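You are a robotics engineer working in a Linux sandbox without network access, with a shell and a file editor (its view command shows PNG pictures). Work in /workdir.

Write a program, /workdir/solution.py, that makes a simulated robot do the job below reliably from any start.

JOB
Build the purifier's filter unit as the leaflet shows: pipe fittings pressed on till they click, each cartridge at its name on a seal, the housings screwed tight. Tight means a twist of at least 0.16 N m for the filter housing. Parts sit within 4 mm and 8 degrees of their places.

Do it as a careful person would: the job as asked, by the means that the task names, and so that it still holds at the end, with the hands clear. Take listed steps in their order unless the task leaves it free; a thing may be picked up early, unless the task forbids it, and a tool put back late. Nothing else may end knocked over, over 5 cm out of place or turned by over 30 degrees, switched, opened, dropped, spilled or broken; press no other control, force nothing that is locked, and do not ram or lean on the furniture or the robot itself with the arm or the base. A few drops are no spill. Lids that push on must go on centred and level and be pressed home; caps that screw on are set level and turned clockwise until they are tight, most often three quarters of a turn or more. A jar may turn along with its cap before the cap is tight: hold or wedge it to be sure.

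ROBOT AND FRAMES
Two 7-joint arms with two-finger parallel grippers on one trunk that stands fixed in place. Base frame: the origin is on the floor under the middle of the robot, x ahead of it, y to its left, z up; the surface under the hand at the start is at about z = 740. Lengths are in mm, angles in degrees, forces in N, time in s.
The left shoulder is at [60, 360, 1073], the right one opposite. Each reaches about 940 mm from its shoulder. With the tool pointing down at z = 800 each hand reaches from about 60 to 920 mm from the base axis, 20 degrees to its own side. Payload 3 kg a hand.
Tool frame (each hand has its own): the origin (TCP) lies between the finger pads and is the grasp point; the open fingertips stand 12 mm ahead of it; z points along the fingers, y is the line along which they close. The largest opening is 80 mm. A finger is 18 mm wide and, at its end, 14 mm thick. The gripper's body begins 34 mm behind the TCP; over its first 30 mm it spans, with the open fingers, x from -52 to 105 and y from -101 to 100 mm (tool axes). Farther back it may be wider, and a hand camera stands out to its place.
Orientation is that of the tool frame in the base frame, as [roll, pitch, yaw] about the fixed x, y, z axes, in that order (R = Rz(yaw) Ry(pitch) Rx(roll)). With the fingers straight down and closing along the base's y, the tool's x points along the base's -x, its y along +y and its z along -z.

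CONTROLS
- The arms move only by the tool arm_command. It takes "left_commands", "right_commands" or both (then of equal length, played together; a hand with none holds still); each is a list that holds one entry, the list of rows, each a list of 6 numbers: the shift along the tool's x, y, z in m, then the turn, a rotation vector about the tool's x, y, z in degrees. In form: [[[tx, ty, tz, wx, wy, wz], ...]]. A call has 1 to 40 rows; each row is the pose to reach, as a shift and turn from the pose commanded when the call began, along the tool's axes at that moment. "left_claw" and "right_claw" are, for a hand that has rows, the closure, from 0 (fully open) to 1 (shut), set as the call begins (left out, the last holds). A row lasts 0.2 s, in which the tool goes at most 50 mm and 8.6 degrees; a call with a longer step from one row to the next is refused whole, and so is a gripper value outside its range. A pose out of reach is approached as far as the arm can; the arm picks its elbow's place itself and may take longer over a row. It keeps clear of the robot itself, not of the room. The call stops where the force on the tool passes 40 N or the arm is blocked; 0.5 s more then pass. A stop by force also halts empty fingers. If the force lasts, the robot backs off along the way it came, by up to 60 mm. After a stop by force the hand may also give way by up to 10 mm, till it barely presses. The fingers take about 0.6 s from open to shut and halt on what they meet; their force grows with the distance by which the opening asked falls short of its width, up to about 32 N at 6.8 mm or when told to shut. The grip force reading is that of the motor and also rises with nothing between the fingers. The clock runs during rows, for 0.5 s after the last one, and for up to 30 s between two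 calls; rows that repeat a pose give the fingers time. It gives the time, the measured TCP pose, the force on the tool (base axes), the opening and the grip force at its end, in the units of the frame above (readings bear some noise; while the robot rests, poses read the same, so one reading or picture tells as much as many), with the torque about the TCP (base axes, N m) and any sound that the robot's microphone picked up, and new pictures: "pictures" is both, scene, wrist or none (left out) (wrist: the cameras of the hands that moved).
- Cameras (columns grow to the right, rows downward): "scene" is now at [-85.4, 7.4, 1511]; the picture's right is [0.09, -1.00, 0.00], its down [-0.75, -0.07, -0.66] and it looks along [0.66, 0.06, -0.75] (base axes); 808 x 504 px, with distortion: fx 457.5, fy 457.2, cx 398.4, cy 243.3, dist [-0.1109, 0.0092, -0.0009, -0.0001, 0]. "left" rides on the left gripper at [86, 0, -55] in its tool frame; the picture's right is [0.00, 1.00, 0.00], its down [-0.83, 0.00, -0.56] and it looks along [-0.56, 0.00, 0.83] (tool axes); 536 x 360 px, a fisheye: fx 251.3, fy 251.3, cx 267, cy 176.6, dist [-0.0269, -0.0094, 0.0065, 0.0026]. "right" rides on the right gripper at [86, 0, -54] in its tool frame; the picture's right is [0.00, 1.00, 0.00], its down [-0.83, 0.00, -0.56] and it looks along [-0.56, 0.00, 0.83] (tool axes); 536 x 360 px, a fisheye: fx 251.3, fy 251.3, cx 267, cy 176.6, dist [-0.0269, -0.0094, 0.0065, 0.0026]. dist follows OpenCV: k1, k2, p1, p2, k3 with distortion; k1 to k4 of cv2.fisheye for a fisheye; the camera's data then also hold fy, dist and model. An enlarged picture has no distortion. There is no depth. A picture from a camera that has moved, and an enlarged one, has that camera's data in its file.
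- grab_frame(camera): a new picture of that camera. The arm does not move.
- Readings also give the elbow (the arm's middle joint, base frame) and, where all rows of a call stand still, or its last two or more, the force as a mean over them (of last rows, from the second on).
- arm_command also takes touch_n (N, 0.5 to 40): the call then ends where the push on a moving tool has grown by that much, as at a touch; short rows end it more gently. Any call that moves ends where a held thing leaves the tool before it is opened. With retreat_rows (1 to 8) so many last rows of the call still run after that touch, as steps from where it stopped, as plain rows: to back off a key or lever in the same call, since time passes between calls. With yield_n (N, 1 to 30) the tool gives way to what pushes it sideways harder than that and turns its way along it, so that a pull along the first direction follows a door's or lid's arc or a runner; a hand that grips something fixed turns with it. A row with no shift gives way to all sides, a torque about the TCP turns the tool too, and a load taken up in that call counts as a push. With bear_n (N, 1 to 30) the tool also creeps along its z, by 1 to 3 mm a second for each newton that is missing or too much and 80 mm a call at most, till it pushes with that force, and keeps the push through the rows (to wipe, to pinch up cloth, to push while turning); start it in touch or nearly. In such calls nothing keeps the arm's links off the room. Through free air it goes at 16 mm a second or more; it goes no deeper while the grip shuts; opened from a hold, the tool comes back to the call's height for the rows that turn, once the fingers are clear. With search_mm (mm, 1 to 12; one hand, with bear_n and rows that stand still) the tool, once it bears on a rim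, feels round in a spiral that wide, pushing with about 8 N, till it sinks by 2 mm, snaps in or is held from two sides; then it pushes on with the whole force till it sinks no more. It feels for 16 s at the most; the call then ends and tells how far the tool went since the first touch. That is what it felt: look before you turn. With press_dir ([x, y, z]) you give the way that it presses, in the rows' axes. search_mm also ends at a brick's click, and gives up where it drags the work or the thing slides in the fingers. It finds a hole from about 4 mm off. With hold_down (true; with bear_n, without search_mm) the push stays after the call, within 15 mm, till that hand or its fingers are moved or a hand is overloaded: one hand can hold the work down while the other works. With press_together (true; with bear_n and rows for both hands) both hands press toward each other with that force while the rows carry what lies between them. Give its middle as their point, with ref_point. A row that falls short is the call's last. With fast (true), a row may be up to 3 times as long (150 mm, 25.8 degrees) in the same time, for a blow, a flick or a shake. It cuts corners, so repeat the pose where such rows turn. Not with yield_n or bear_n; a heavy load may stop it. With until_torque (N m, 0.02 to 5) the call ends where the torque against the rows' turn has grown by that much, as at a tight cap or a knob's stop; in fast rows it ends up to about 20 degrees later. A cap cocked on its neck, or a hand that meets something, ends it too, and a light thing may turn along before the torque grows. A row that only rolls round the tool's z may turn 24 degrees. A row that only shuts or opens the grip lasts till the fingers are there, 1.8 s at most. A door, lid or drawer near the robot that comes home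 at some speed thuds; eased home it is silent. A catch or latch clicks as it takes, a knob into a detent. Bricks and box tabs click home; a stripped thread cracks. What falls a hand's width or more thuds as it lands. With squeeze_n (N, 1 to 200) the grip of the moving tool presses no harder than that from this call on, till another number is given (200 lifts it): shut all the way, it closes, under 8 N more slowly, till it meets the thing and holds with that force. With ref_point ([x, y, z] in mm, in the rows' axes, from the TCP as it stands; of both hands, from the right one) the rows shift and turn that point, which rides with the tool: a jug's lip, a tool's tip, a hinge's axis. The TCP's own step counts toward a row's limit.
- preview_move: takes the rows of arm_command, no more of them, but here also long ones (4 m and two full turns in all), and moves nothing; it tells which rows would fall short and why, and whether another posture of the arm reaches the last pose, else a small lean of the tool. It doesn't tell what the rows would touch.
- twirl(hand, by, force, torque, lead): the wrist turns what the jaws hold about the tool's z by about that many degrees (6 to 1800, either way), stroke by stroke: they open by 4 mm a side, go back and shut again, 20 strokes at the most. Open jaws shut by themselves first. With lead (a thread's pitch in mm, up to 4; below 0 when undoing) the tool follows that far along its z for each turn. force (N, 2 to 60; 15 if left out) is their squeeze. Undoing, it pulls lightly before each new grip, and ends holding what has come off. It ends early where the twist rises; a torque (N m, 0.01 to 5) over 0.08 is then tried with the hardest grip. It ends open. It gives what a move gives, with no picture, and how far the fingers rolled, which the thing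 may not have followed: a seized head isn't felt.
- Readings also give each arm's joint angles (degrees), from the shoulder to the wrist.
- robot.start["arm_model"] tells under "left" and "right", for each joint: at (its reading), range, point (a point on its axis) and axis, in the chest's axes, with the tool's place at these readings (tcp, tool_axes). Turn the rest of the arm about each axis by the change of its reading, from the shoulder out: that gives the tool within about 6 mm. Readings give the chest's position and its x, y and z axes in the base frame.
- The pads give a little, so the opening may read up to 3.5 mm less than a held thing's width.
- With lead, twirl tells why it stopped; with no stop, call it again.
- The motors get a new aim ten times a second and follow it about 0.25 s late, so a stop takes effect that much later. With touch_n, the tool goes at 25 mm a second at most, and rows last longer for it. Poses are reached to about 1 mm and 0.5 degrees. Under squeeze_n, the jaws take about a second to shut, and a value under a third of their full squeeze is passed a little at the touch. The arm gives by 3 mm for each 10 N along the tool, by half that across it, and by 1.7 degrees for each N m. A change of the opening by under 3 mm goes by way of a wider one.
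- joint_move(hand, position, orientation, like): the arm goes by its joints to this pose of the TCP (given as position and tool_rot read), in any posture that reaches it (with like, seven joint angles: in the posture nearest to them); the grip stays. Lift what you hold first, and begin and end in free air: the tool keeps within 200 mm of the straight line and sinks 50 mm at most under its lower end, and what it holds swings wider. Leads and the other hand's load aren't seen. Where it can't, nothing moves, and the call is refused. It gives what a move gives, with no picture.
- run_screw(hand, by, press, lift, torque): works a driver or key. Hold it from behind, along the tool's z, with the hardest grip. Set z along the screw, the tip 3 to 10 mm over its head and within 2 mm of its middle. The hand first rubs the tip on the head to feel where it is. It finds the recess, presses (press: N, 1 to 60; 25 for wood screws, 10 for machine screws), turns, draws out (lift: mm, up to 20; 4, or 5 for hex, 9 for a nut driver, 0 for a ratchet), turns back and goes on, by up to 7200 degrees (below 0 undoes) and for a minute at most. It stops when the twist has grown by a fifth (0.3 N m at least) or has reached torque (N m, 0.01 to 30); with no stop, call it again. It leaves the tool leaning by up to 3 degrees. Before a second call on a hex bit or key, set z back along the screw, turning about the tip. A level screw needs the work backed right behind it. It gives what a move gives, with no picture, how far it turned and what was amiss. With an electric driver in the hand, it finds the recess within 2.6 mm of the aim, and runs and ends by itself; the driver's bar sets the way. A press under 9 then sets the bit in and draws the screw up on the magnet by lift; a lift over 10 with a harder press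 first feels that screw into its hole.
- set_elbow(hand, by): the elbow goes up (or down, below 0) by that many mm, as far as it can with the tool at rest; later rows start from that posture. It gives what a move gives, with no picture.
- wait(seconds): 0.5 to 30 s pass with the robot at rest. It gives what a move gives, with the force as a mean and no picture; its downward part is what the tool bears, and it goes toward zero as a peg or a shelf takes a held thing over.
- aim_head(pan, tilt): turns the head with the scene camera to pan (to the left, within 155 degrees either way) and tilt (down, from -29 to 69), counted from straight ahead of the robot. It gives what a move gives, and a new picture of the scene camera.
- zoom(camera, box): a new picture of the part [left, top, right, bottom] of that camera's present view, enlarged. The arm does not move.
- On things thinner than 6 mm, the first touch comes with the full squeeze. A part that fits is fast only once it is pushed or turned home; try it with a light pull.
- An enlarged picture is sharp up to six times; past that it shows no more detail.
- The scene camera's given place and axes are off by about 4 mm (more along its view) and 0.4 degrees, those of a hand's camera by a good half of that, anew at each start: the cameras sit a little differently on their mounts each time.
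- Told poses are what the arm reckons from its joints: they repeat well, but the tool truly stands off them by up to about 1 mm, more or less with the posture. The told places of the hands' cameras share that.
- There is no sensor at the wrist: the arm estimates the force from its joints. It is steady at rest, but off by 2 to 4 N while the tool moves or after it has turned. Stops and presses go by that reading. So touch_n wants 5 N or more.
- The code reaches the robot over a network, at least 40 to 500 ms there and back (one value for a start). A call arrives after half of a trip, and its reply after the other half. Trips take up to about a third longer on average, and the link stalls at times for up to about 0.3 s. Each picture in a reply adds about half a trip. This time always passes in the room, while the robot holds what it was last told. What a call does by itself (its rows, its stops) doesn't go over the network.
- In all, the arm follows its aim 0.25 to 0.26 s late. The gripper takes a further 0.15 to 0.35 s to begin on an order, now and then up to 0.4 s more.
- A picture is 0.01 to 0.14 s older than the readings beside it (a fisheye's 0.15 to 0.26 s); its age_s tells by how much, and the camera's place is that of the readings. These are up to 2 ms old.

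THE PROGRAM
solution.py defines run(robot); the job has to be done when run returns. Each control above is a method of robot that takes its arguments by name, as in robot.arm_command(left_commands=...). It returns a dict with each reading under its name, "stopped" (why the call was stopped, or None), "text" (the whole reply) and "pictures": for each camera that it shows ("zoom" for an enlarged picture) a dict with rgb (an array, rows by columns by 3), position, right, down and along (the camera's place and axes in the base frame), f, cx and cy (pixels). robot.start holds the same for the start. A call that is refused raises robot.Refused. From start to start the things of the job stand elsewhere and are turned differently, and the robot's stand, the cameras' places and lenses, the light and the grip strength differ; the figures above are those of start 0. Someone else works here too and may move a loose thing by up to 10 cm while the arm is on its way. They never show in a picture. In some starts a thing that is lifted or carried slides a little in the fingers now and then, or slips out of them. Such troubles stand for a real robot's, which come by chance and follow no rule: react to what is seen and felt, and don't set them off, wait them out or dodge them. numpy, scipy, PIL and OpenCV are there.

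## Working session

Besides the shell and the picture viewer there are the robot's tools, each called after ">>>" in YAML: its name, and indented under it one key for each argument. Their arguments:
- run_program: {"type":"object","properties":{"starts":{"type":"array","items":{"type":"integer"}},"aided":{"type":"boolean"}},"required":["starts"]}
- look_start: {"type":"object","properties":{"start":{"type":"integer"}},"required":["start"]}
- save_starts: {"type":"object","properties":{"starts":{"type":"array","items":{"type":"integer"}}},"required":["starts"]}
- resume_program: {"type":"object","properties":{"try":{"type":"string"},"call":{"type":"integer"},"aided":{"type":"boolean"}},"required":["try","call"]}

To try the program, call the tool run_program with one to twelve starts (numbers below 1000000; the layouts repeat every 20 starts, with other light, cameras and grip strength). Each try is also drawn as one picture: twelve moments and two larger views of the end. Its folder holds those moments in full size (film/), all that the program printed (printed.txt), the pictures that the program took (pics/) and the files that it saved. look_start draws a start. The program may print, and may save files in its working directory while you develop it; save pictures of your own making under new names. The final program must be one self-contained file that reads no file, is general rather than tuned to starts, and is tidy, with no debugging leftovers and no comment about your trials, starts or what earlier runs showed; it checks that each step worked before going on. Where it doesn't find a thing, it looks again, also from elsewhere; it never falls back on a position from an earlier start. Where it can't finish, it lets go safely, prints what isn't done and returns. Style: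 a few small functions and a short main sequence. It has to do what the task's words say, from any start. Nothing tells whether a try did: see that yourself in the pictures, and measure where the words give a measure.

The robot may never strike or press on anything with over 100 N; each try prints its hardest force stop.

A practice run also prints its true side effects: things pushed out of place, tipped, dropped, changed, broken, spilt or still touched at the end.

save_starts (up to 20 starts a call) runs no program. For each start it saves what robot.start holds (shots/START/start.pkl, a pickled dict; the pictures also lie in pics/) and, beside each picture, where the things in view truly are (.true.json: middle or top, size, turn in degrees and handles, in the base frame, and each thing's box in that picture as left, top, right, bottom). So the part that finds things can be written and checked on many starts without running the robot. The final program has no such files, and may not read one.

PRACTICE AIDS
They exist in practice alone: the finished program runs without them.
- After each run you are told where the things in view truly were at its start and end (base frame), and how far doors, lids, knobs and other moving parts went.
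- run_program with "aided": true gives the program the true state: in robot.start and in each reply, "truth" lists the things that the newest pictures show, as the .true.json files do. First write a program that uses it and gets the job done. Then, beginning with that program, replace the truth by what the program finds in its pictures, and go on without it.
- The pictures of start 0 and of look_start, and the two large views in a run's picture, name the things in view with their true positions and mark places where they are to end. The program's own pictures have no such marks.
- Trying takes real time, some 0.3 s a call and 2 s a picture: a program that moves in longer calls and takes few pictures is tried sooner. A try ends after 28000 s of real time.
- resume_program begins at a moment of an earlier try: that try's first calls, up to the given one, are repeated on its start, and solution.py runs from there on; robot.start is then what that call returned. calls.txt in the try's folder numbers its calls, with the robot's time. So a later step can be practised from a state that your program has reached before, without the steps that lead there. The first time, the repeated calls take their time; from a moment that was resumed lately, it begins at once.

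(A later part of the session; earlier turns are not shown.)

View /tmp/end_orange.png

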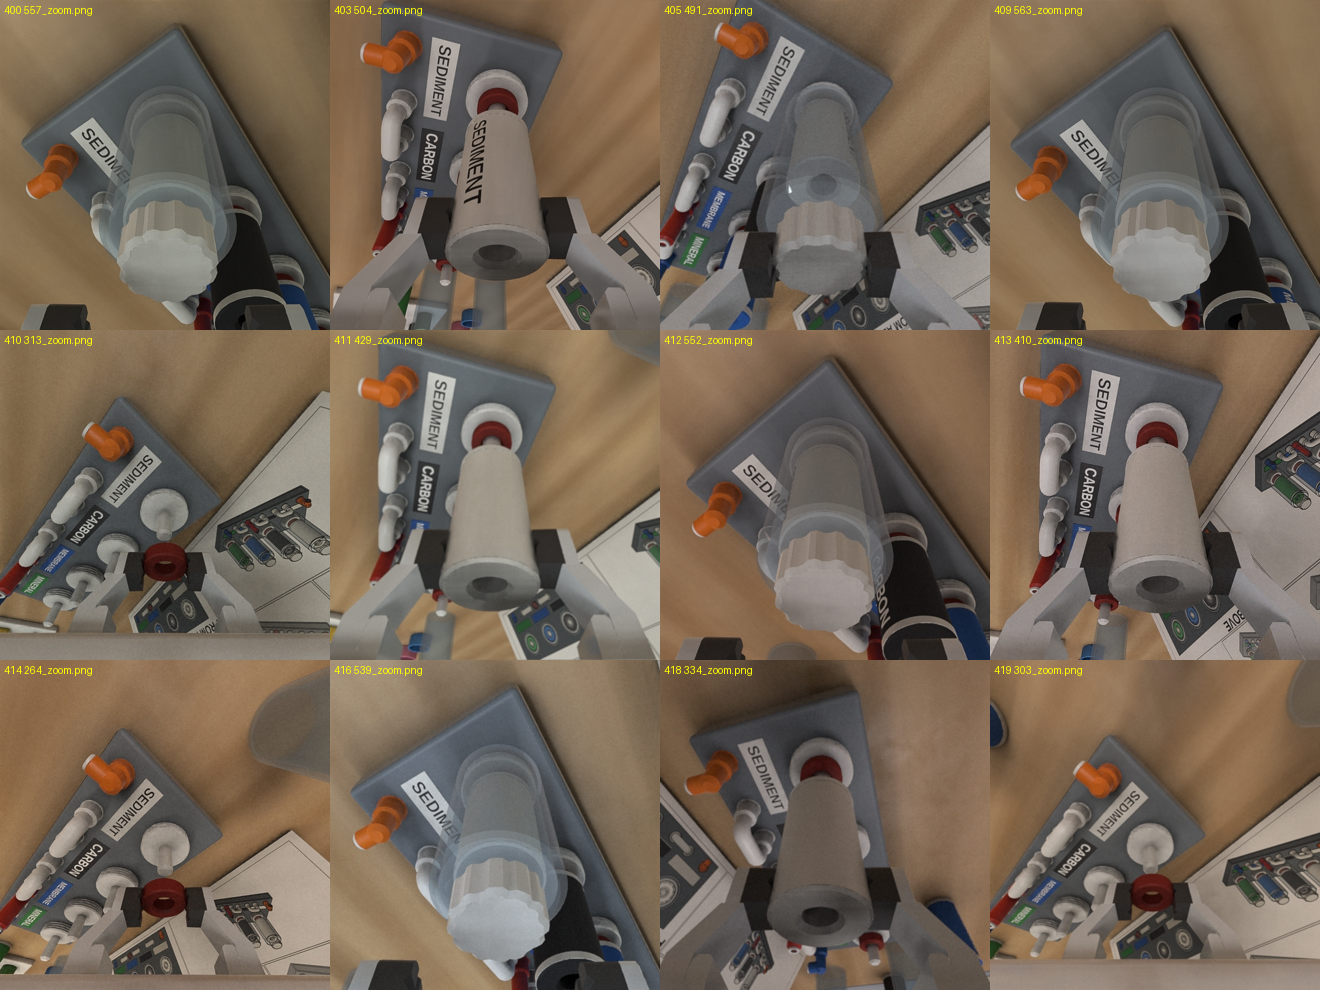

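View /tmp/end_blue.png

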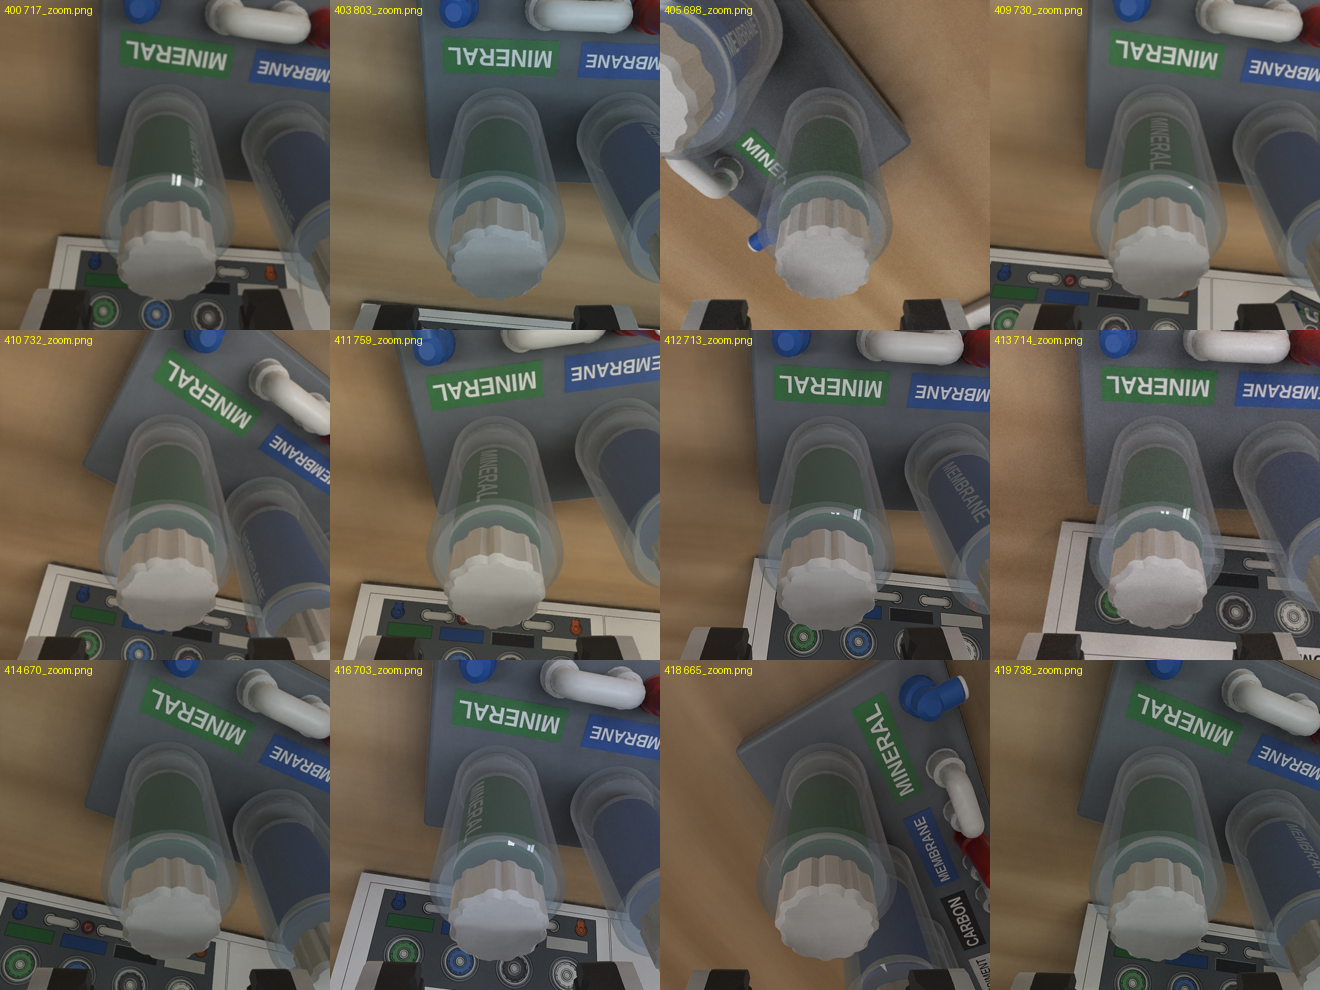

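>>> run_program:
  starts: [401,402,404,406,407,408,415,417,420,423,425,431]

```text
start 401: the program ran to its end; ended at 1717 s after 892 calls; force stops 1, the hardest at 40 N; side effects: none; picture: runs/021_start401/film.png
truly, at the start (base frame, mm): filter base middle [682.0, -7.0, 774.0], turned -89.0 degrees; rubber seal middle [538.0, 144.0, 745.0], turned -72.0 degrees; sediment cartridge middle [555.0, -159.0, 776.0], turned 134.0 degrees; rubber seal middle [437.0, -247.0, 745.0], turned 74.0 degrees; carbon cartridge middle [676.0, 293.0, 776.0], turned -136.0 degrees; rubber seal middle [357.0, 158.0, 745.0], turned 156.0 degrees; membrane cartridge middle [661.0, 207.0, 776.0], turned -52.0 degrees; rubber seal middle [602.0, -327.0, 745.0], turned -56.0 degrees; mineral cartridge middle [752.0, -299.0, 776.0], turned -157.0 degrees; filter housing middle [766.0, 195.0, 800.0], turned -101.0 degrees; filter housing middle [615.0, -253.0, 800.0], turned 131.0 degrees; filter housing middle [781.0, 300.0, 800.0], turned -169.0 degrees; filter housing middle [839.0, -330.0, 800.0], turned 79.0 degrees; link pipe middle [518.0, 89.0, 757.0], turned -142.0 degrees; link pipe middle [469.0, -109.0, 757.0], turned 68.0 degrees; link pipe middle [383.0, -127.0, 757.0], turned -63.0 degrees
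truly, at the end (base frame, mm): filter base middle [684.0, -7.0, 774.0], turned -89.0 degrees; rubber seal middle [708.0, -43.0, 785.0], turned -117.0 degrees; sediment cartridge middle [707.0, 104.0, 826.0], turned 150.0 degrees; rubber seal middle [706.0, 104.0, 785.0], turned 104.0 degrees; carbon cartridge middle [708.0, 30.0, 826.0], turned 168.0 degrees; rubber seal middle [707.0, 31.0, 785.0], turned 48.0 degrees; membrane cartridge middle [709.0, -43.0, 826.0], turned 63.0 degrees; rubber seal middle [710.0, -117.0, 785.0], turned 65.0 degrees; mineral cartridge middle [710.0, -117.0, 826.0], turned 144.0 degrees; filter housing middle [707.0, 105.0, 828.0], turned 64.0 degrees; filter housing middle [709.0, -43.0, 828.0], turned -33.0 degrees; filter housing middle [708.0, 31.0, 828.0], turned -19.0 degrees; filter housing middle [710.0, -117.0, 828.0], turned -85.0 degrees; link pipe middle [641.0, 67.0, 785.0], turned -90.0 degrees; link pipe middle [643.0, -81.0, 785.0], turned 91.0 degrees; link pipe middle [642.0, -7.0, 785.0], turned -90.0 degrees
fitted: link pipe
fitted: link pipe
fitted: link pipe
setback: things stand otherwise than planned
fitted: orange elbow
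fitted: blue elbow
fitted: restrictor
fitted: seal
setback: the seal is not where it was
fitted: seal
fitted: seal
fitted: seal
fitted: sediment cartridge
setback: stopped in row 11 (left hand): the held thing left the tool; the commanded pose is now the measured one
setback: stopped in row 11 (right hand): the held thing left the tool; the commanded pose is now the measured one
setback: stopped in row 1 (left hand): the held thing left the tool; the commanded pose is now the measured one
fitted: carbon cartridge
fitted: membrane cartridge
fitted: mineral cartridge
the housing bears a twist of 0.54 N m
fitted: housing
the housing bears a twist of 0.81 N m
fitted: housing
the housing bears a twist of 0.63 N m
fitted: housing
the housing bears a twist of 0.59 N m
fitted: housing

start 402: the program ran to its end; ended at 1204 s after 606 calls; force stops 1, the hardest at 40 N; side effects: none; picture: runs/021_start402/film.png
truly, at the start (base frame, mm): filter base middle [705.0, 125.0, 774.0], turned -87.0 degrees; rubber seal middle [454.0, 280.0, 745.0], turned -109.0 degrees; sediment cartridge middle [559.0, 4.0, 776.0], turned 13.0 degrees; rubber seal middle [381.0, -19.0, 745.0], turned -63.0 degrees; carbon cartridge middle [560.0, 379.0, 776.0], turned 165.0 degrees; rubber seal middle [507.0, 436.0, 745.0], turned -11.0 degrees; membrane cartridge middle [546.0, 257.0, 776.0], turned -32.0 degrees; rubber seal middle [409.0, -76.0, 745.0], turned -146.0 degrees; mineral cartridge middle [507.0, -96.0, 776.0], turned 70.0 degrees; filter housing middle [666.0, 393.0, 800.0], turned -142.0 degrees; filter housing middle [701.0, -99.0, 800.0], turned -80.0 degrees; filter housing middle [758.0, 464.0, 800.0], turned 20.0 degrees; filter housing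 middle [847.0, -86.0, 800.0], turned 116.0 degrees; link pipe middle [473.0, 217.0, 757.0], turned 140.0 degrees; link pipe middle [581.0, 151.0, 757.0], turned -80.0 degrees; link pipe middle [547.0, 67.0, 757.0], turned -111.0 degrees
truly, at the end (base frame, mm): filter base middle [702.0, 127.0, 774.0], turned -89.0 degrees; rubber seal middle [724.0, 238.0, 785.0], turned -137.0 degrees; sediment cartridge middle [724.0, 239.0, 826.0], turned -1.0 degrees; rubber seal middle [726.0, 165.0, 785.0], turned -33.0 degrees; carbon cartridge middle [726.0, 165.0, 826.0], turned 121.0 degrees; rubber seal middle [729.0, 18.0, 785.0], turned -176.0 degrees; membrane cartridge middle [728.0, 91.0, 826.0], turned -46.0 degrees; rubber seal middle [728.0, 91.0, 785.0], turned -70.0 degrees; mineral cartridge middle [729.0, 17.0, 826.0], turned 87.0 degrees; filter housing middle [723.0, 239.0, 828.0], turned 24.0 degrees; filter housing middle [725.0, 165.0, 828.0], turned 147.0 degrees; filter housing middle [727.0, 91.0, 828.0], turned 156.0 degrees; filter housing middle [729.0, 17.0, 828.0], turned -33.0 degrees; link pipe middle [662.0, 52.0, 785.0], turned 91.0 degrees; link pipe middle [658.0, 200.0, 785.0], turned -89.0 degrees; link pipe middle [660.0, 126.0, 785.0], turned -88.0 degrees
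fitted: link pipe
fitted: link pipe
fitted: link pipe
fitted: orange elbow
fitted: blue elbow
fitted: restrictor
fitted: seal
fitted: seal
fitted: seal
fitted: seal
fitted: sediment cartridge
fitted: carbon cartridge
fitted: membrane cartridge
fitted: mineral cartridge
the housing bears a twist of 0.44 N m
fitted: housing
the housing bears a twist of 0.32 N m
fitted: housing
the housing bears a twist of 0.55 N m
fitted: housing
the housing bears a twist of 0.43 N m
fitted: housing

start 404: the program ran to its end; ended at 1703 s after 736 calls; force stops 0; side effects: none; picture: runs/021_start404/film.png
truly, at the start (base frame, mm): filter base middle [707.0, 143.0, 774.0], turned -90.0 degrees; rubber seal middle [559.0, 321.0, 745.0], turned 150.0 degrees; sediment cartridge middle [581.0, 2.0, 776.0], turned 168.0 degrees; rubber seal middle [423.0, -26.0, 745.0], turned 51.0 degrees; carbon cartridge middle [625.0, 360.0, 776.0], turned -116.0 degrees; rubber seal middle [474.0, 432.0, 745.0], turned 88.0 degrees; membrane cartridge middle [605.0, 253.0, 776.0], turned -107.0 degrees; rubber seal middle [487.0, -91.0, 745.0], turned -113.0 degrees; mineral cartridge middle [718.0, -169.0, 776.0], turned -66.0 degrees; filter housing middle [726.0, 387.0, 800.0], turned -94.0 degrees; filter housing middle [710.0, -69.0, 800.0], turned -118.0 degrees; filter housing middle [813.0, 398.0, 800.0], turned -162.0 degrees; filter housing middle [824.0, -16.0, 800.0], turned -124.0 degrees; link pipe middle [607.0, 171.0, 757.0], turned -76.0 degrees; link pipe middle [469.0, 105.0, 757.0], turned 33.0 degrees; link pipe middle [577.0, -97.0, 757.0], turned 67.0 degrees
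truly, at the end (base frame, mm): filter base middle [705.0, 142.0, 774.0], turned -89.0 degrees; rubber seal middle [731.0, 31.0, 785.0], turned 133.0 degrees; sediment cartridge middle [728.0, 253.0, 826.0], turned -176.0 degrees; rubber seal middle [728.0, 253.0, 785.0], turned 82.0 degrees; carbon cartridge middle [729.0, 180.0, 826.0], turned -115.0 degrees; rubber seal middle [730.0, 105.0, 785.0], turned -46.0 degrees; membrane cartridge middle [730.0, 105.0, 826.0], turned -150.0 degrees; rubber seal middle [729.0, 179.0, 785.0], turned -80.0 degrees; mineral cartridge middle [730.0, 31.0, 826.0], turned -83.0 degrees; filter housing middle [729.0, 179.0, 828.0], turned 73.0 degrees; filter housing middle [730.0, 105.0, 828.0], turned 78.0 degrees; filter housing middle [727.0, 253.0, 828.0], turned 4.0 degrees; filter housing middle [731.0, 31.0, 828.0], turned 88.0 degrees; link pipe middle [664.0, 67.0, 785.0], turned -89.0 degrees; link pipe middle [662.0, 215.0, 785.0], turned 91.0 degrees; link pipe middle [663.0, 141.0, 785.0], turned 90.0 degrees
setback: not found: housing
fitted: link pipe
fitted: link pipe
fitted: link pipe
fitted: orange elbow
fitted: blue elbow
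fitted: restrictor
fitted: seal
fitted: seal
fitted: seal
fitted: seal
fitted: sediment cartridge
fitted: carbon cartridge
fitted: membrane cartridge
fitted: mineral cartridge
the housing bears a twist of 0.54 N m
fitted: housing
the housing bears a twist of 0.62 N m
fitted: housing
the housing bears a twist of 0.65 N m
fitted: housing
the housing bears a twist of 0.50 N m
fitted: housing

start 406: the program ran to its end; ended at 1273 s after 672 calls; force stops 0; side effects: none; picture: runs/021_start406/film.png
truly, at the start (base frame, mm): filter base middle [689.0, 148.0, 774.0], turned -90.0 degrees; rubber seal middle [545.0, 248.0, 745.0], turned 160.0 degrees; sediment cartridge middle [507.0, -49.0, 776.0], turned -7.0 degrees; rubber seal middle [432.0, -49.0, 745.0], turned 164.0 degrees; carbon cartridge middle [500.0, 369.0, 776.0], turned 164.0 degrees; rubber seal middle [427.0, 385.0, 745.0], turned -124.0 degrees; membrane cartridge middle [581.0, 373.0, 776.0], turned -107.0 degrees; rubber seal middle [387.0, -121.0, 745.0], turned 116.0 degrees; mineral cartridge middle [577.0, -100.0, 776.0], turned 81.0 degrees; filter housing middle [657.0, 391.0, 800.0], turned -3.0 degrees; filter housing middle [665.0, -96.0, 800.0], turned -58.0 degrees; filter housing middle [881.0, 411.0, 800.0], turned 144.0 degrees; filter housing middle [757.0, -120.0, 800.0], turned 114.0 degrees; link pipe middle [439.0, 245.0, 757.0], turned 30.0 degrees; link pipe middle [448.0, 32.0, 757.0], turned -145.0 degrees; link pipe middle [548.0, 146.0, 757.0], turned -163.0 degrees
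truly, at the end (base frame, mm): filter base middle [690.0, 147.0, 774.0], turned -90.0 degrees; rubber seal middle [714.0, 110.0, 785.0], turned -125.0 degrees; sediment cartridge middle [714.0, 258.0, 826.0], turned 22.0 degrees; rubber seal middle [714.0, 184.0, 785.0], turned -62.0 degrees; carbon cartridge middle [714.0, 184.0, 826.0], turned 148.0 degrees; rubber seal middle [715.0, 36.0, 785.0], turned -49.0 degrees; membrane cartridge middle [714.0, 111.0, 826.0], turned -122.0 degrees; rubber seal middle [713.0, 257.0, 785.0], turned 161.0 degrees; mineral cartridge middle [714.0, 37.0, 826.0], turned 97.0 degrees; filter housing middle [714.0, 258.0, 828.0], turned 163.0 degrees; filter housing middle [714.0, 184.0, 828.0], turned -179.0 degrees; filter housing middle [714.0, 110.0, 828.0], turned -95.0 degrees; filter housing middle [714.0, 36.0, 828.0], turned -51.0 degrees; link pipe middle [648.0, 147.0, 785.0], turned 90.0 degrees; link pipe middle [648.0, 73.0, 785.0], turned -90.0 degrees; link pipe middle [648.0, 221.0, 785.0], turned 91.0 degrees
fitted: link pipe
fitted: link pipe
fitted: link pipe
fitted: orange elbow
fitted: blue elbow
fitted: restrictor
fitted: seal
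fitted: seal
fitted: seal
fitted: seal
fitted: sediment cartridge
fitted: carbon cartridge
fitted: membrane cartridge
fitted: mineral cartridge
the housing bears a twist of 0.43 N m
fitted: housing
the housing bears a twist of 0.33 N m
fitted: housing
the housing bears a twist of 0.30 N m
fitted: housing
the housing bears a twist of 0.42 N m
fitted: housing

start 407: the program ran to its end; ended at 1247 s after 722 calls; force stops 0; side effects: none; picture: runs/021_start407/film.png
truly, at the start (base frame, mm): filter base middle [675.0, 185.0, 774.0], turned -90.0 degrees; rubber seal middle [506.0, 472.0, 745.0], turned -59.0 degrees; sediment cartridge middle [550.0, 97.0, 776.0], turned -22.0 degrees; rubber seal middle [375.0, 17.0, 745.0], turned -132.0 degrees; carbon cartridge middle [701.0, 461.0, 776.0], turned 119.0 degrees; rubber seal middle [351.0, 348.0, 745.0], turned -156.0 degrees; membrane cartridge middle [553.0, 355.0, 776.0], turned -165.0 degrees; rubber seal middle [363.0, -94.0, 745.0], turned 40.0 degrees; mineral cartridge middle [554.0, -104.0, 776.0], turned 99.0 degrees; filter housing middle [649.0, 386.0, 800.0], turned -86.0 degrees; filter housing middle [663.0, -37.0, 800.0], turned -146.0 degrees; filter housing middle [766.0, 423.0, 800.0], turned 0.0 degrees; filter housing middle [831.0, -98.0, 800.0], turned -15.0 degrees; link pipe middle [505.0, 216.0, 757.0], turned -119.0 degrees; link pipe middle [435.0, 262.0, 757.0], turned 171.0 degrees; link pipe middle [395.0, 141.0, 757.0], turned 91.0 degrees
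truly, at the end (base frame, mm): filter base middle [676.0, 185.0, 774.0], turned -90.0 degrees; rubber seal middle [701.0, 296.0, 785.0], turned -164.0 degrees; sediment cartridge middle [700.0, 295.0, 826.0], turned -136.0 degrees; rubber seal middle [700.0, 222.0, 785.0], turned -164.0 degrees; carbon cartridge middle [700.0, 222.0, 826.0], turned 89.0 degrees; rubber seal middle [699.0, 74.0, 785.0], turned 158.0 degrees; membrane cartridge middle [700.0, 148.0, 826.0], turned 76.0 degrees; rubber seal middle [700.0, 148.0, 785.0], turned 175.0 degrees; mineral cartridge middle [699.0, 74.0, 826.0], turned 98.0 degrees; filter housing middle [700.0, 148.0, 828.0], turned 34.0 degrees; filter housing middle [700.0, 222.0, 828.0], turned 49.0 degrees; filter housing middle [700.0, 296.0, 828.0], turned -180.0 degrees; filter housing middle [699.0, 74.0, 828.0], turned -150.0 degrees; link pipe middle [634.0, 259.0, 785.0], turned 90.0 degrees; link pipe middle [634.0, 185.0, 785.0], turned -91.0 degrees; link pipe middle [634.0, 111.0, 785.0], turned 90.0 degrees
fitted: link pipe
setback: stopped in row 13 (left hand): the held thing left the tool; the commanded pose is now the measured one
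fitted: link pipe
fitted: link pipe
setback: the way down is blocked
fitted: orange elbow
fitted: blue elbow
fitted: restrictor
fitted: seal
fitted: seal
fitted: seal
fitted: seal
setback: stopped in row 10 (left hand): the held thing left the tool; the commanded pose is now the measured one
fitted: sediment cartridge
fitted: carbon cartridge
fitted: membrane cartridge
fitted: mineral cartridge
the housing bears a twist of 0.53 N m
fitted: housing
the housing bears a twist of 0.25 N m
fitted: housing
the housing bears a twist of 0.43 N m
fitted: housing
the housing bears a twist of 0.32 N m
fitted: housing

start 408: the program ran to its end; ended at 1221 s after 672 calls; force stops 0; side effects: none; picture: runs/021_start408/film.png
truly, at the start (base frame, mm): filter base middle [747.0, 71.0, 774.0], turned -84.0 degrees; rubber seal middle [601.0, 183.0, 745.0], turned 88.0 degrees; sediment cartridge middle [600.0, 47.0, 776.0], turned -26.0 degrees; rubber seal middle [523.0, -42.0, 745.0], turned 167.0 degrees; carbon cartridge middle [615.0, 360.0, 776.0], turned -36.0 degrees; rubber seal middle [419.0, 295.0, 745.0], turned 15.0 degrees; membrane cartridge middle [653.0, 283.0, 776.0], turned -69.0 degrees; rubber seal middle [476.0, -124.0, 745.0], turned -156.0 degrees; mineral cartridge middle [663.0, -266.0, 776.0], turned 20.0 degrees; filter housing middle [766.0, 288.0, 800.0], turned -147.0 degrees; filter housing middle [777.0, -155.0, 800.0], turned -50.0 degrees; filter housing middle [929.0, 349.0, 800.0], turned 173.0 degrees; filter housing middle [806.0, -254.0, 800.0], turned -21.0 degrees; link pipe middle [497.0, 150.0, 757.0], turned 49.0 degrees; link pipe middle [516.0, 54.0, 757.0], turned 88.0 degrees; link pipe middle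 [566.0, -22.0, 757.0], turned -93.0 degrees
truly, at the end (base frame, mm): filter base middle [714.0, 71.0, 774.0], turned -81.0 degrees; rubber seal middle [756.0, -34.0, 785.0], turned 128.0 degrees; sediment cartridge middle [720.0, 184.0, 826.0], turned 28.0 degrees; rubber seal middle [720.0, 185.0, 785.0], turned -169.0 degrees; carbon cartridge middle [732.0, 112.0, 826.0], turned -26.0 degrees; rubber seal middle [743.0, 39.0, 785.0], turned -35.0 degrees; membrane cartridge middle [744.0, 39.0, 826.0], turned -103.0 degrees; rubber seal middle [732.0, 112.0, 785.0], turned -143.0 degrees; mineral cartridge middle [756.0, -34.0, 826.0], turned -1.0 degrees; filter housing middle [720.0, 185.0, 828.0], turned 12.0 degrees; filter housing middle [744.0, 39.0, 828.0], turned 124.0 degrees; filter housing middle [732.0, 112.0, 828.0], turned -43.0 degrees; filter housing middle [756.0, -34.0, 828.0], turned 170.0 degrees; link pipe middle [661.0, 138.0, 785.0], turned 99.0 degrees; link pipe middle [685.0, -8.0, 785.0], turned 99.0 degrees; link pipe middle [673.0, 65.0, 785.0], turned -81.0 degrees
fitted: link pipe
fitted: link pipe
fitted: link pipe
fitted: orange elbow
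fitted: blue elbow
fitted: restrictor
fitted: seal
fitted: seal
fitted: seal
fitted: seal
fitted: sediment cartridge
fitted: carbon cartridge
fitted: membrane cartridge
fitted: mineral cartridge
the housing bears a twist of 0.63 N m
fitted: housing
the housing bears a twist of 0.76 N m
fitted: housing
the housing bears a twist of 0.43 N m
fitted: housing
the housing bears a twist of 0.49 N m
fitted: housing

start 415: the program ran to its end; ended at 1189 s after 678 calls; force stops 0; side effects: none; picture: runs/021_start415/film.png
truly, at the start (base frame, mm): filter base middle [745.0, 42.0, 774.0], turned -98.0 degrees; rubber seal middle [455.0, 262.0, 745.0], turned 172.0 degrees; sediment cartridge middle [600.0, -141.0, 776.0], turned 180.0 degrees; rubber seal middle [569.0, -14.0, 745.0], turned -22.0 degrees; carbon cartridge middle [562.0, 262.0, 776.0], turned -79.0 degrees; rubber seal middle [629.0, 355.0, 745.0], turned 31.0 degrees; membrane cartridge middle [605.0, 84.0, 776.0], turned 136.0 degrees; rubber seal middle [393.0, -157.0, 745.0], turned -173.0 degrees; mineral cartridge middle [603.0, -205.0, 776.0], turned 170.0 degrees; filter housing middle [741.0, 304.0, 800.0], turned -80.0 degrees; filter housing middle [760.0, -222.0, 800.0], turned -114.0 degrees; filter housing middle [863.0, 316.0, 800.0], turned 5.0 degrees; filter housing middle [862.0, -244.0, 800.0], turned -105.0 degrees; link pipe middle [458.0, 103.0, 757.0], turned 161.0 degrees; link pipe middle [489.0, 11.0, 757.0], turned -178.0 degrees; link pipe middle [461.0, -92.0, 757.0], turned -77.0 degrees
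truly, at the end (base frame, mm): filter base middle [710.0, 43.0, 774.0], turned -96.0 degrees; rubber seal middle [745.0, 151.0, 785.0], turned 164.0 degrees; sediment cartridge middle [746.0, 150.0, 826.0], turned -156.0 degrees; rubber seal middle [723.0, -70.0, 785.0], turned 32.0 degrees; carbon cartridge middle [738.0, 77.0, 826.0], turned -99.0 degrees; rubber seal middle [731.0, 3.0, 785.0], turned -175.0 degrees; membrane cartridge middle [731.0, 4.0, 826.0], turned 130.0 degrees; rubber seal middle [738.0, 78.0, 785.0], turned -106.0 degrees; mineral cartridge middle [723.0, -70.0, 826.0], turned 178.0 degrees; filter housing middle [745.0, 151.0, 828.0], turned 79.0 degrees; filter housing middle [730.0, 4.0, 828.0], turned 75.0 degrees; filter housing middle [738.0, 77.0, 828.0], turned 133.0 degrees; filter housing middle [723.0, -70.0, 828.0], turned 115.0 degrees; link pipe middle [676.0, 121.0, 785.0], turned 84.0 degrees; link pipe middle [661.0, -26.0, 785.0], turned 84.0 degrees; link pipe middle [668.0, 47.0, 785.0], turned -96.0 degrees
fitted: link pipe
fitted: link pipe
fitted: link pipe
fitted: orange elbow
fitted: blue elbow
fitted: restrictor
fitted: seal
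fitted: seal
setback: the seal is not where it was
fitted: seal
fitted: seal
fitted: sediment cartridge
fitted: carbon cartridge
fitted: membrane cartridge
fitted: mineral cartridge
the housing bears a twist of 0.51 N m
fitted: housing
the housing bears a twist of 0.53 N m
fitted: housing
the housing bears a twist of 0.55 N m
fitted: housing
the housing bears a twist of 0.63 N m
fitted: housing

start 417: the program ran to its end; ended at 1016 s after 590 calls; force stops 0; side effects: none; picture: runs/021_start417/film.png
truly, at the start (base frame, mm): filter base middle [701.0, 42.0, 774.0], turned 75.0 degrees; rubber seal middle [529.0, 154.0, 745.0], turned -150.0 degrees; sediment cartridge middle [520.0, -118.0, 776.0], turned 179.0 degrees; rubber seal middle [408.0, -146.0, 745.0], turned 80.0 degrees; carbon cartridge middle [546.0, 336.0, 776.0], turned -98.0 degrees; rubber seal middle [353.0, 223.0, 745.0], turned 51.0 degrees; membrane cartridge middle [642.0, 309.0, 776.0], turned 95.0 degrees; rubber seal middle [343.0, -92.0, 745.0], turned 97.0 degrees; mineral cartridge middle [527.0, -195.0, 776.0], turned -31.0 degrees; filter housing middle [726.0, 289.0, 800.0], turned -27.0 degrees; filter housing middle [701.0, -234.0, 800.0], turned -84.0 degrees; filter housing middle [829.0, 313.0, 800.0], turned -125.0 degrees; filter housing middle [775.0, -220.0, 800.0], turned 7.0 degrees; link pipe middle [555.0, 25.0, 757.0], turned -2.0 degrees; link pipe middle [552.0, 94.0, 757.0], turned 90.0 degrees; link pipe middle [484.0, -44.0, 757.0], turned -2.0 degrees
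truly, at the end (base frame, mm): filter base middle [700.0, 42.0, 774.0], turned 75.0 degrees; rubber seal middle [648.0, -58.0, 785.0], turned -166.0 degrees; sediment cartridge middle [649.0, -58.0, 826.0], turned 179.0 degrees; rubber seal middle [667.0, 12.0, 785.0], turned 122.0 degrees; carbon cartridge middle [668.0, 13.0, 826.0], turned -113.0 degrees; rubber seal middle [706.0, 155.0, 785.0], turned 49.0 degrees; membrane cartridge middle [687.0, 84.0, 826.0], turned 170.0 degrees; rubber seal middle [687.0, 85.0, 785.0], turned -174.0 degrees; mineral cartridge middle [706.0, 156.0, 826.0], turned -2.0 degrees; filter housing middle [687.0, 84.0, 828.0], turned 123.0 degrees; filter housing middle [648.0, -59.0, 828.0], turned 126.0 degrees; filter housing middle [706.0, 156.0, 828.0], turned 40.0 degrees; filter housing middle [667.0, 13.0, 828.0], turned -158.0 degrees; link pipe middle [741.0, 31.0, 785.0], turned -105.0 degrees; link pipe middle [721.0, -40.0, 785.0], turned 75.0 degrees; link pipe middle [760.0, 103.0, 785.0], turned -105.0 degrees
fitted: link pipe
fitted: link pipe
fitted: link pipe
fitted: orange elbow
fitted: blue elbow
fitted: restrictor
fitted: seal
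fitted: seal
fitted: seal
fitted: seal
fitted: sediment cartridge
fitted: carbon cartridge
fitted: membrane cartridge
fitted: mineral cartridge
the housing bears a twist of 0.49 N m
fitted: housing
the housing bears a twist of 0.35 N m
fitted: housing
the housing bears a twist of 0.39 N m
fitted: housing
the housing bears a twist of 0.38 N m
fitted: housing

start 420: the program ran to its end; ended at 1190 s after 704 calls; force stops 0; side effects: none; picture: runs/021_start420/film.png
truly, at the start (base frame, mm): filter base middle [683.0, 13.0, 774.0], turned -90.0 degrees; rubber seal middle [479.0, 130.0, 745.0], turned -145.0 degrees; sediment cartridge middle [569.0, -233.0, 776.0], turned -21.0 degrees; rubber seal middle [568.0, -41.0, 745.0], turned 40.0 degrees; carbon cartridge middle [527.0, 293.0, 776.0], turned -108.0 degrees; rubber seal middle [557.0, 177.0, 745.0], turned -178.0 degrees; membrane cartridge middle [583.0, 84.0, 776.0], turned 85.0 degrees; rubber seal middle [405.0, -273.0, 745.0], turned 121.0 degrees; mineral cartridge middle [648.0, -281.0, 776.0], turned -151.0 degrees; filter housing middle [653.0, 265.0, 800.0], turned -149.0 degrees; filter housing middle [745.0, -219.0, 800.0], turned -83.0 degrees; filter housing middle [743.0, 238.0, 800.0], turned -101.0 degrees; filter housing middle [838.0, -296.0, 800.0], turned -135.0 degrees; link pipe middle [528.0, -103.0, 757.0], turned 5.0 degrees; link pipe middle [426.0, 12.0, 757.0], turned 24.0 degrees; link pipe middle [470.0, -103.0, 757.0], turned -95.0 degrees
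truly, at the end (base frame, mm): filter base middle [682.0, 12.0, 774.0], turned -90.0 degrees; rubber seal middle [706.0, 123.0, 785.0], turned -132.0 degrees; sediment cartridge middle [705.0, 123.0, 826.0], turned 10.0 degrees; rubber seal middle [706.0, -98.0, 785.0], turned 102.0 degrees; carbon cartridge middle [705.0, 50.0, 826.0], turned -108.0 degrees; rubber seal middle [706.0, 50.0, 785.0], turned 152.0 degrees; membrane cartridge middle [707.0, -24.0, 826.0], turned 40.0 degrees; rubber seal middle [706.0, -25.0, 785.0], turned 151.0 degrees; mineral cartridge middle [707.0, -98.0, 826.0], turned -134.0 degrees; filter housing middle [706.0, -24.0, 828.0], turned 2.0 degrees; filter housing middle [706.0, 50.0, 828.0], turned 141.0 degrees; filter housing middle [706.0, 124.0, 828.0], turned 79.0 degrees; filter housing middle [706.0, -98.0, 828.0], turned 60.0 degrees; link pipe middle [640.0, 12.0, 785.0], turned 90.0 degrees; link pipe middle [640.0, 86.0, 785.0], turned 90.0 degrees; link pipe middle [640.0, -62.0, 785.0], turned -91.0 degrees
fitted: link pipe
fitted: link pipe
fitted: link pipe
fitted: orange elbow
fitted: blue elbow
fitted: restrictor
fitted: seal
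fitted: seal
fitted: seal
fitted: seal
fitted: sediment cartridge
fitted: carbon cartridge
fitted: membrane cartridge
fitted: mineral cartridge
the housing bears a twist of 0.75 N m
fitted: housing
the housing bears a twist of 0.75 N m
fitted: housing
the housing bears a twist of 0.73 N m
fitted: housing
the housing bears a twist of 0.25 N m
fitted: housing

start 423: the program ran to its end; ended at 1271 s after 772 calls; force stops 1, the hardest at 40 N; side effects: none; picture: runs/021_start423/film.png
truly, at the start (base frame, mm): filter base middle [797.0, 44.0, 774.0], turned -89.0 degrees; rubber seal middle [519.0, 168.0, 745.0], turned 114.0 degrees; sediment cartridge middle [664.0, -126.0, 776.0], turned -121.0 degrees; rubber seal middle [552.0, -209.0, 745.0], turned -37.0 degrees; carbon cartridge middle [704.0, 333.0, 776.0], turned -23.0 degrees; rubber seal middle [657.0, 254.0, 745.0], turned 92.0 degrees; membrane cartridge middle [677.0, 185.0, 776.0], turned 7.0 degrees; rubber seal middle [603.0, -227.0, 745.0], turned -176.0 degrees; mineral cartridge middle [713.0, -258.0, 776.0], turned 18.0 degrees; filter housing middle [756.0, 249.0, 800.0], turned -84.0 degrees; filter housing middle [761.0, -177.0, 800.0], turned -172.0 degrees; filter housing middle [808.0, 354.0, 800.0], turned 100.0 degrees; filter housing middle [847.0, -182.0, 800.0], turned -171.0 degrees; link pipe middle [680.0, 28.0, 757.0], turned -10.0 degrees; link pipe middle [686.0, 107.0, 757.0], turned 78.0 degrees; link pipe middle [546.0, -25.0, 757.0], turned 110.0 degrees
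truly, at the end (base frame, mm): filter base middle [719.0, 39.0, 774.0], turned -78.0 degrees; rubber seal middle [719.0, 152.0, 785.0], turned 98.0 degrees; sediment cartridge middle [720.0, 152.0, 826.0], turned -124.0 degrees; rubber seal middle [751.0, 9.0, 785.0], turned -131.0 degrees; carbon cartridge middle [735.0, 81.0, 826.0], turned 34.0 degrees; rubber seal middle [735.0, 80.0, 785.0], turned 104.0 degrees; membrane cartridge middle [750.0, 9.0, 826.0], turned -100.0 degrees; rubber seal middle [766.0, -64.0, 785.0], turned -108.0 degrees; mineral cartridge middle [766.0, -63.0, 826.0], turned 29.0 degrees; filter housing middle [735.0, 81.0, 828.0], turned 93.0 degrees; filter housing middle [750.0, 8.0, 828.0], turned 35.0 degrees; filter housing middle [719.0, 153.0, 828.0], turned -98.0 degrees; filter housing middle [766.0, -64.0, 828.0], turned 49.0 degrees; link pipe middle [678.0, 31.0, 785.0], turned -78.0 degrees; link pipe middle [693.0, -42.0, 785.0], turned 102.0 degrees; link pipe middle [662.0, 103.0, 785.0], turned 102.0 degrees
fitted: link pipe
fitted: link pipe
fitted: link pipe
fitted: orange elbow
setback: things stand otherwise than planned
fitted: blue elbow
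fitted: restrictor
fitted: seal
fitted: seal
setback: the seal is not where it was
fitted: seal
fitted: seal
fitted: sediment cartridge
fitted: carbon cartridge
fitted: membrane cartridge
fitted: mineral cartridge
the housing bears a twist of 0.52 N m
fitted: housing
the housing bears a twist of 0.73 N m
fitted: housing
the housing bears a twist of 0.65 N m
fitted: housing
the housing bears a twist of 0.65 N m
fitted: housing

start 425: the program ran to its end; ended at 1239 s after 607 calls; force stops 0; side effects: none; picture: runs/021_start425/film.png
truly, at the start (base frame, mm): filter base middle [725.0, 135.0, 774.0], turned -90.0 degrees; rubber seal middle [597.0, 301.0, 745.0], turned 76.0 degrees; sediment cartridge middle [599.0, -44.0, 776.0], turned 137.0 degrees; rubber seal middle [434.0, 8.0, 745.0], turned 66.0 degrees; carbon cartridge middle [592.0, 428.0, 776.0], turned 83.0 degrees; rubber seal middle [498.0, 379.0, 745.0], turned -66.0 degrees; membrane cartridge middle [585.0, 196.0, 776.0], turned -9.0 degrees; rubber seal middle [529.0, -94.0, 745.0], turned -7.0 degrees; mineral cartridge middle [625.0, -150.0, 776.0], turned -73.0 degrees; filter housing middle [754.0, 363.0, 800.0], turned 157.0 degrees; filter housing middle [724.0, -119.0, 800.0], turned 148.0 degrees; filter housing middle [853.0, 384.0, 800.0], turned 87.0 degrees; filter housing middle [822.0, -100.0, 800.0], turned 18.0 degrees; link pipe middle [480.0, 308.0, 757.0], turned -122.0 degrees; link pipe middle [495.0, 239.0, 757.0], turned -144.0 degrees; link pipe middle [482.0, 165.0, 757.0], turned -21.0 degrees
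truly, at the end (base frame, mm): filter base middle [725.0, 135.0, 774.0], turned -90.0 degrees; rubber seal middle [750.0, 172.0, 785.0], turned 61.0 degrees; sediment cartridge middle [750.0, 246.0, 826.0], turned 152.0 degrees; rubber seal middle [750.0, 97.0, 785.0], turned 67.0 degrees; carbon cartridge middle [750.0, 172.0, 826.0], turned 158.0 degrees; rubber seal middle [750.0, 246.0, 785.0], turned -80.0 degrees; membrane cartridge middle [750.0, 97.0, 826.0], turned -10.0 degrees; rubber seal middle [749.0, 24.0, 785.0], turned 97.0 degrees; mineral cartridge middle [749.0, 24.0, 826.0], turned -29.0 degrees; filter housing middle [750.0, 246.0, 828.0], turned -38.0 degrees; filter housing middle [749.0, 98.0, 828.0], turned -32.0 degrees; filter housing middle [750.0, 172.0, 828.0], turned -138.0 degrees; filter housing middle [749.0, 24.0, 828.0], turned -177.0 degrees; link pipe middle [684.0, 209.0, 785.0], turned -90.0 degrees; link pipe middle [683.0, 61.0, 785.0], turned -91.0 degrees; link pipe middle [683.0, 135.0, 785.0], turned -90.0 degrees
fitted: link pipe
fitted: link pipe
fitted: link pipe
fitted: orange elbow
setback: things stand otherwise than planned
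fitted: blue elbow
fitted: restrictor
fitted: seal
fitted: seal
fitted: seal
fitted: seal
fitted: sediment cartridge
fitted: carbon cartridge
fitted: membrane cartridge
fitted: mineral cartridge
the housing bears a twist of 0.26 N m
fitted: housing
the housing bears a twist of 0.31 N m
fitted: housing
the housing bears a twist of 0.27 N m
fitted: housing
the housing bears a twist of 0.52 N m
fitted: housing

start 431: the program ran to its end; ended at 1143 s after 692 calls; force stops 0; side effects: none; picture: runs/021_start431/film.png
truly, at the start (base frame, mm): filter base middle [743.0, 30.0, 774.0], turned -78.0 degrees; rubber seal middle [552.0, 68.0, 745.0], turned -51.0 degrees; sediment cartridge middle [623.0, -175.0, 776.0], turned 7.0 degrees; rubber seal middle [502.0, -145.0, 745.0], turned -20.0 degrees; carbon cartridge middle [623.0, 353.0, 776.0], turned -18.0 degrees; rubber seal middle [477.0, 202.0, 745.0], turned -15.0 degrees; membrane cartridge middle [584.0, 158.0, 776.0], turned 73.0 degrees; rubber seal middle [455.0, -256.0, 745.0], turned -146.0 degrees; mineral cartridge middle [591.0, -263.0, 776.0], turned -56.0 degrees; filter housing middle [743.0, 262.0, 800.0], turned 115.0 degrees; filter housing middle [725.0, -202.0, 800.0], turned 57.0 degrees; filter housing middle [827.0, 244.0, 800.0], turned -97.0 degrees; filter housing middle [817.0, -237.0, 800.0], turned 3.0 degrees; link pipe middle [579.0, 219.0, 757.0], turned -14.0 degrees; link pipe middle [478.0, 29.0, 757.0], turned -31.0 degrees; link pipe middle [601.0, -48.0, 757.0], turned -31.0 degrees
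truly, at the end (base frame, mm): filter base middle [703.0, 30.0, 774.0], turned -73.0 degrees; rubber seal middle [715.0, 72.0, 785.0], turned -122.0 degrees; sediment cartridge middle [693.0, 143.0, 826.0], turned 39.0 degrees; rubber seal middle [737.0, 1.0, 785.0], turned -32.0 degrees; carbon cartridge middle [714.0, 72.0, 826.0], turned -15.0 degrees; rubber seal middle [693.0, 143.0, 785.0], turned 18.0 degrees; membrane cartridge middle [737.0, 2.0, 826.0], turned 76.0 degrees; rubber seal middle [759.0, -69.0, 785.0], turned -129.0 degrees; mineral cartridge middle [760.0, -68.0, 826.0], turned -69.0 degrees; filter housing middle [693.0, 143.0, 828.0], turned -63.0 degrees; filter housing middle [715.0, 73.0, 828.0], turned -61.0 degrees; filter housing middle [759.0, -69.0, 828.0], turned 41.0 degrees; filter housing middle [737.0, 2.0, 828.0], turned -159.0 degrees; link pipe middle [685.0, -53.0, 785.0], turned -72.0 degrees; link pipe middle [663.0, 18.0, 785.0], turned -73.0 degrees; link pipe middle [641.0, 88.0, 785.0], turned -73.0 degrees
fitted: link pipe
fitted: link pipe
fitted: link pipe
fitted: orange elbow
fitted: blue elbow
fitted: restrictor
fitted: seal
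fitted: seal
fitted: seal
fitted: seal
fitted: sediment cartridge
fitted: carbon cartridge
fitted: membrane cartridge
fitted: mineral cartridge
the housing bears a twist of 0.70 N m
fitted: housing
the housing bears a twist of 0.56 N m
fitted: housing
the housing bears a twist of 0.27 N m
fitted: housing
the housing bears a twist of 0.31 N m
fitted: housing
```

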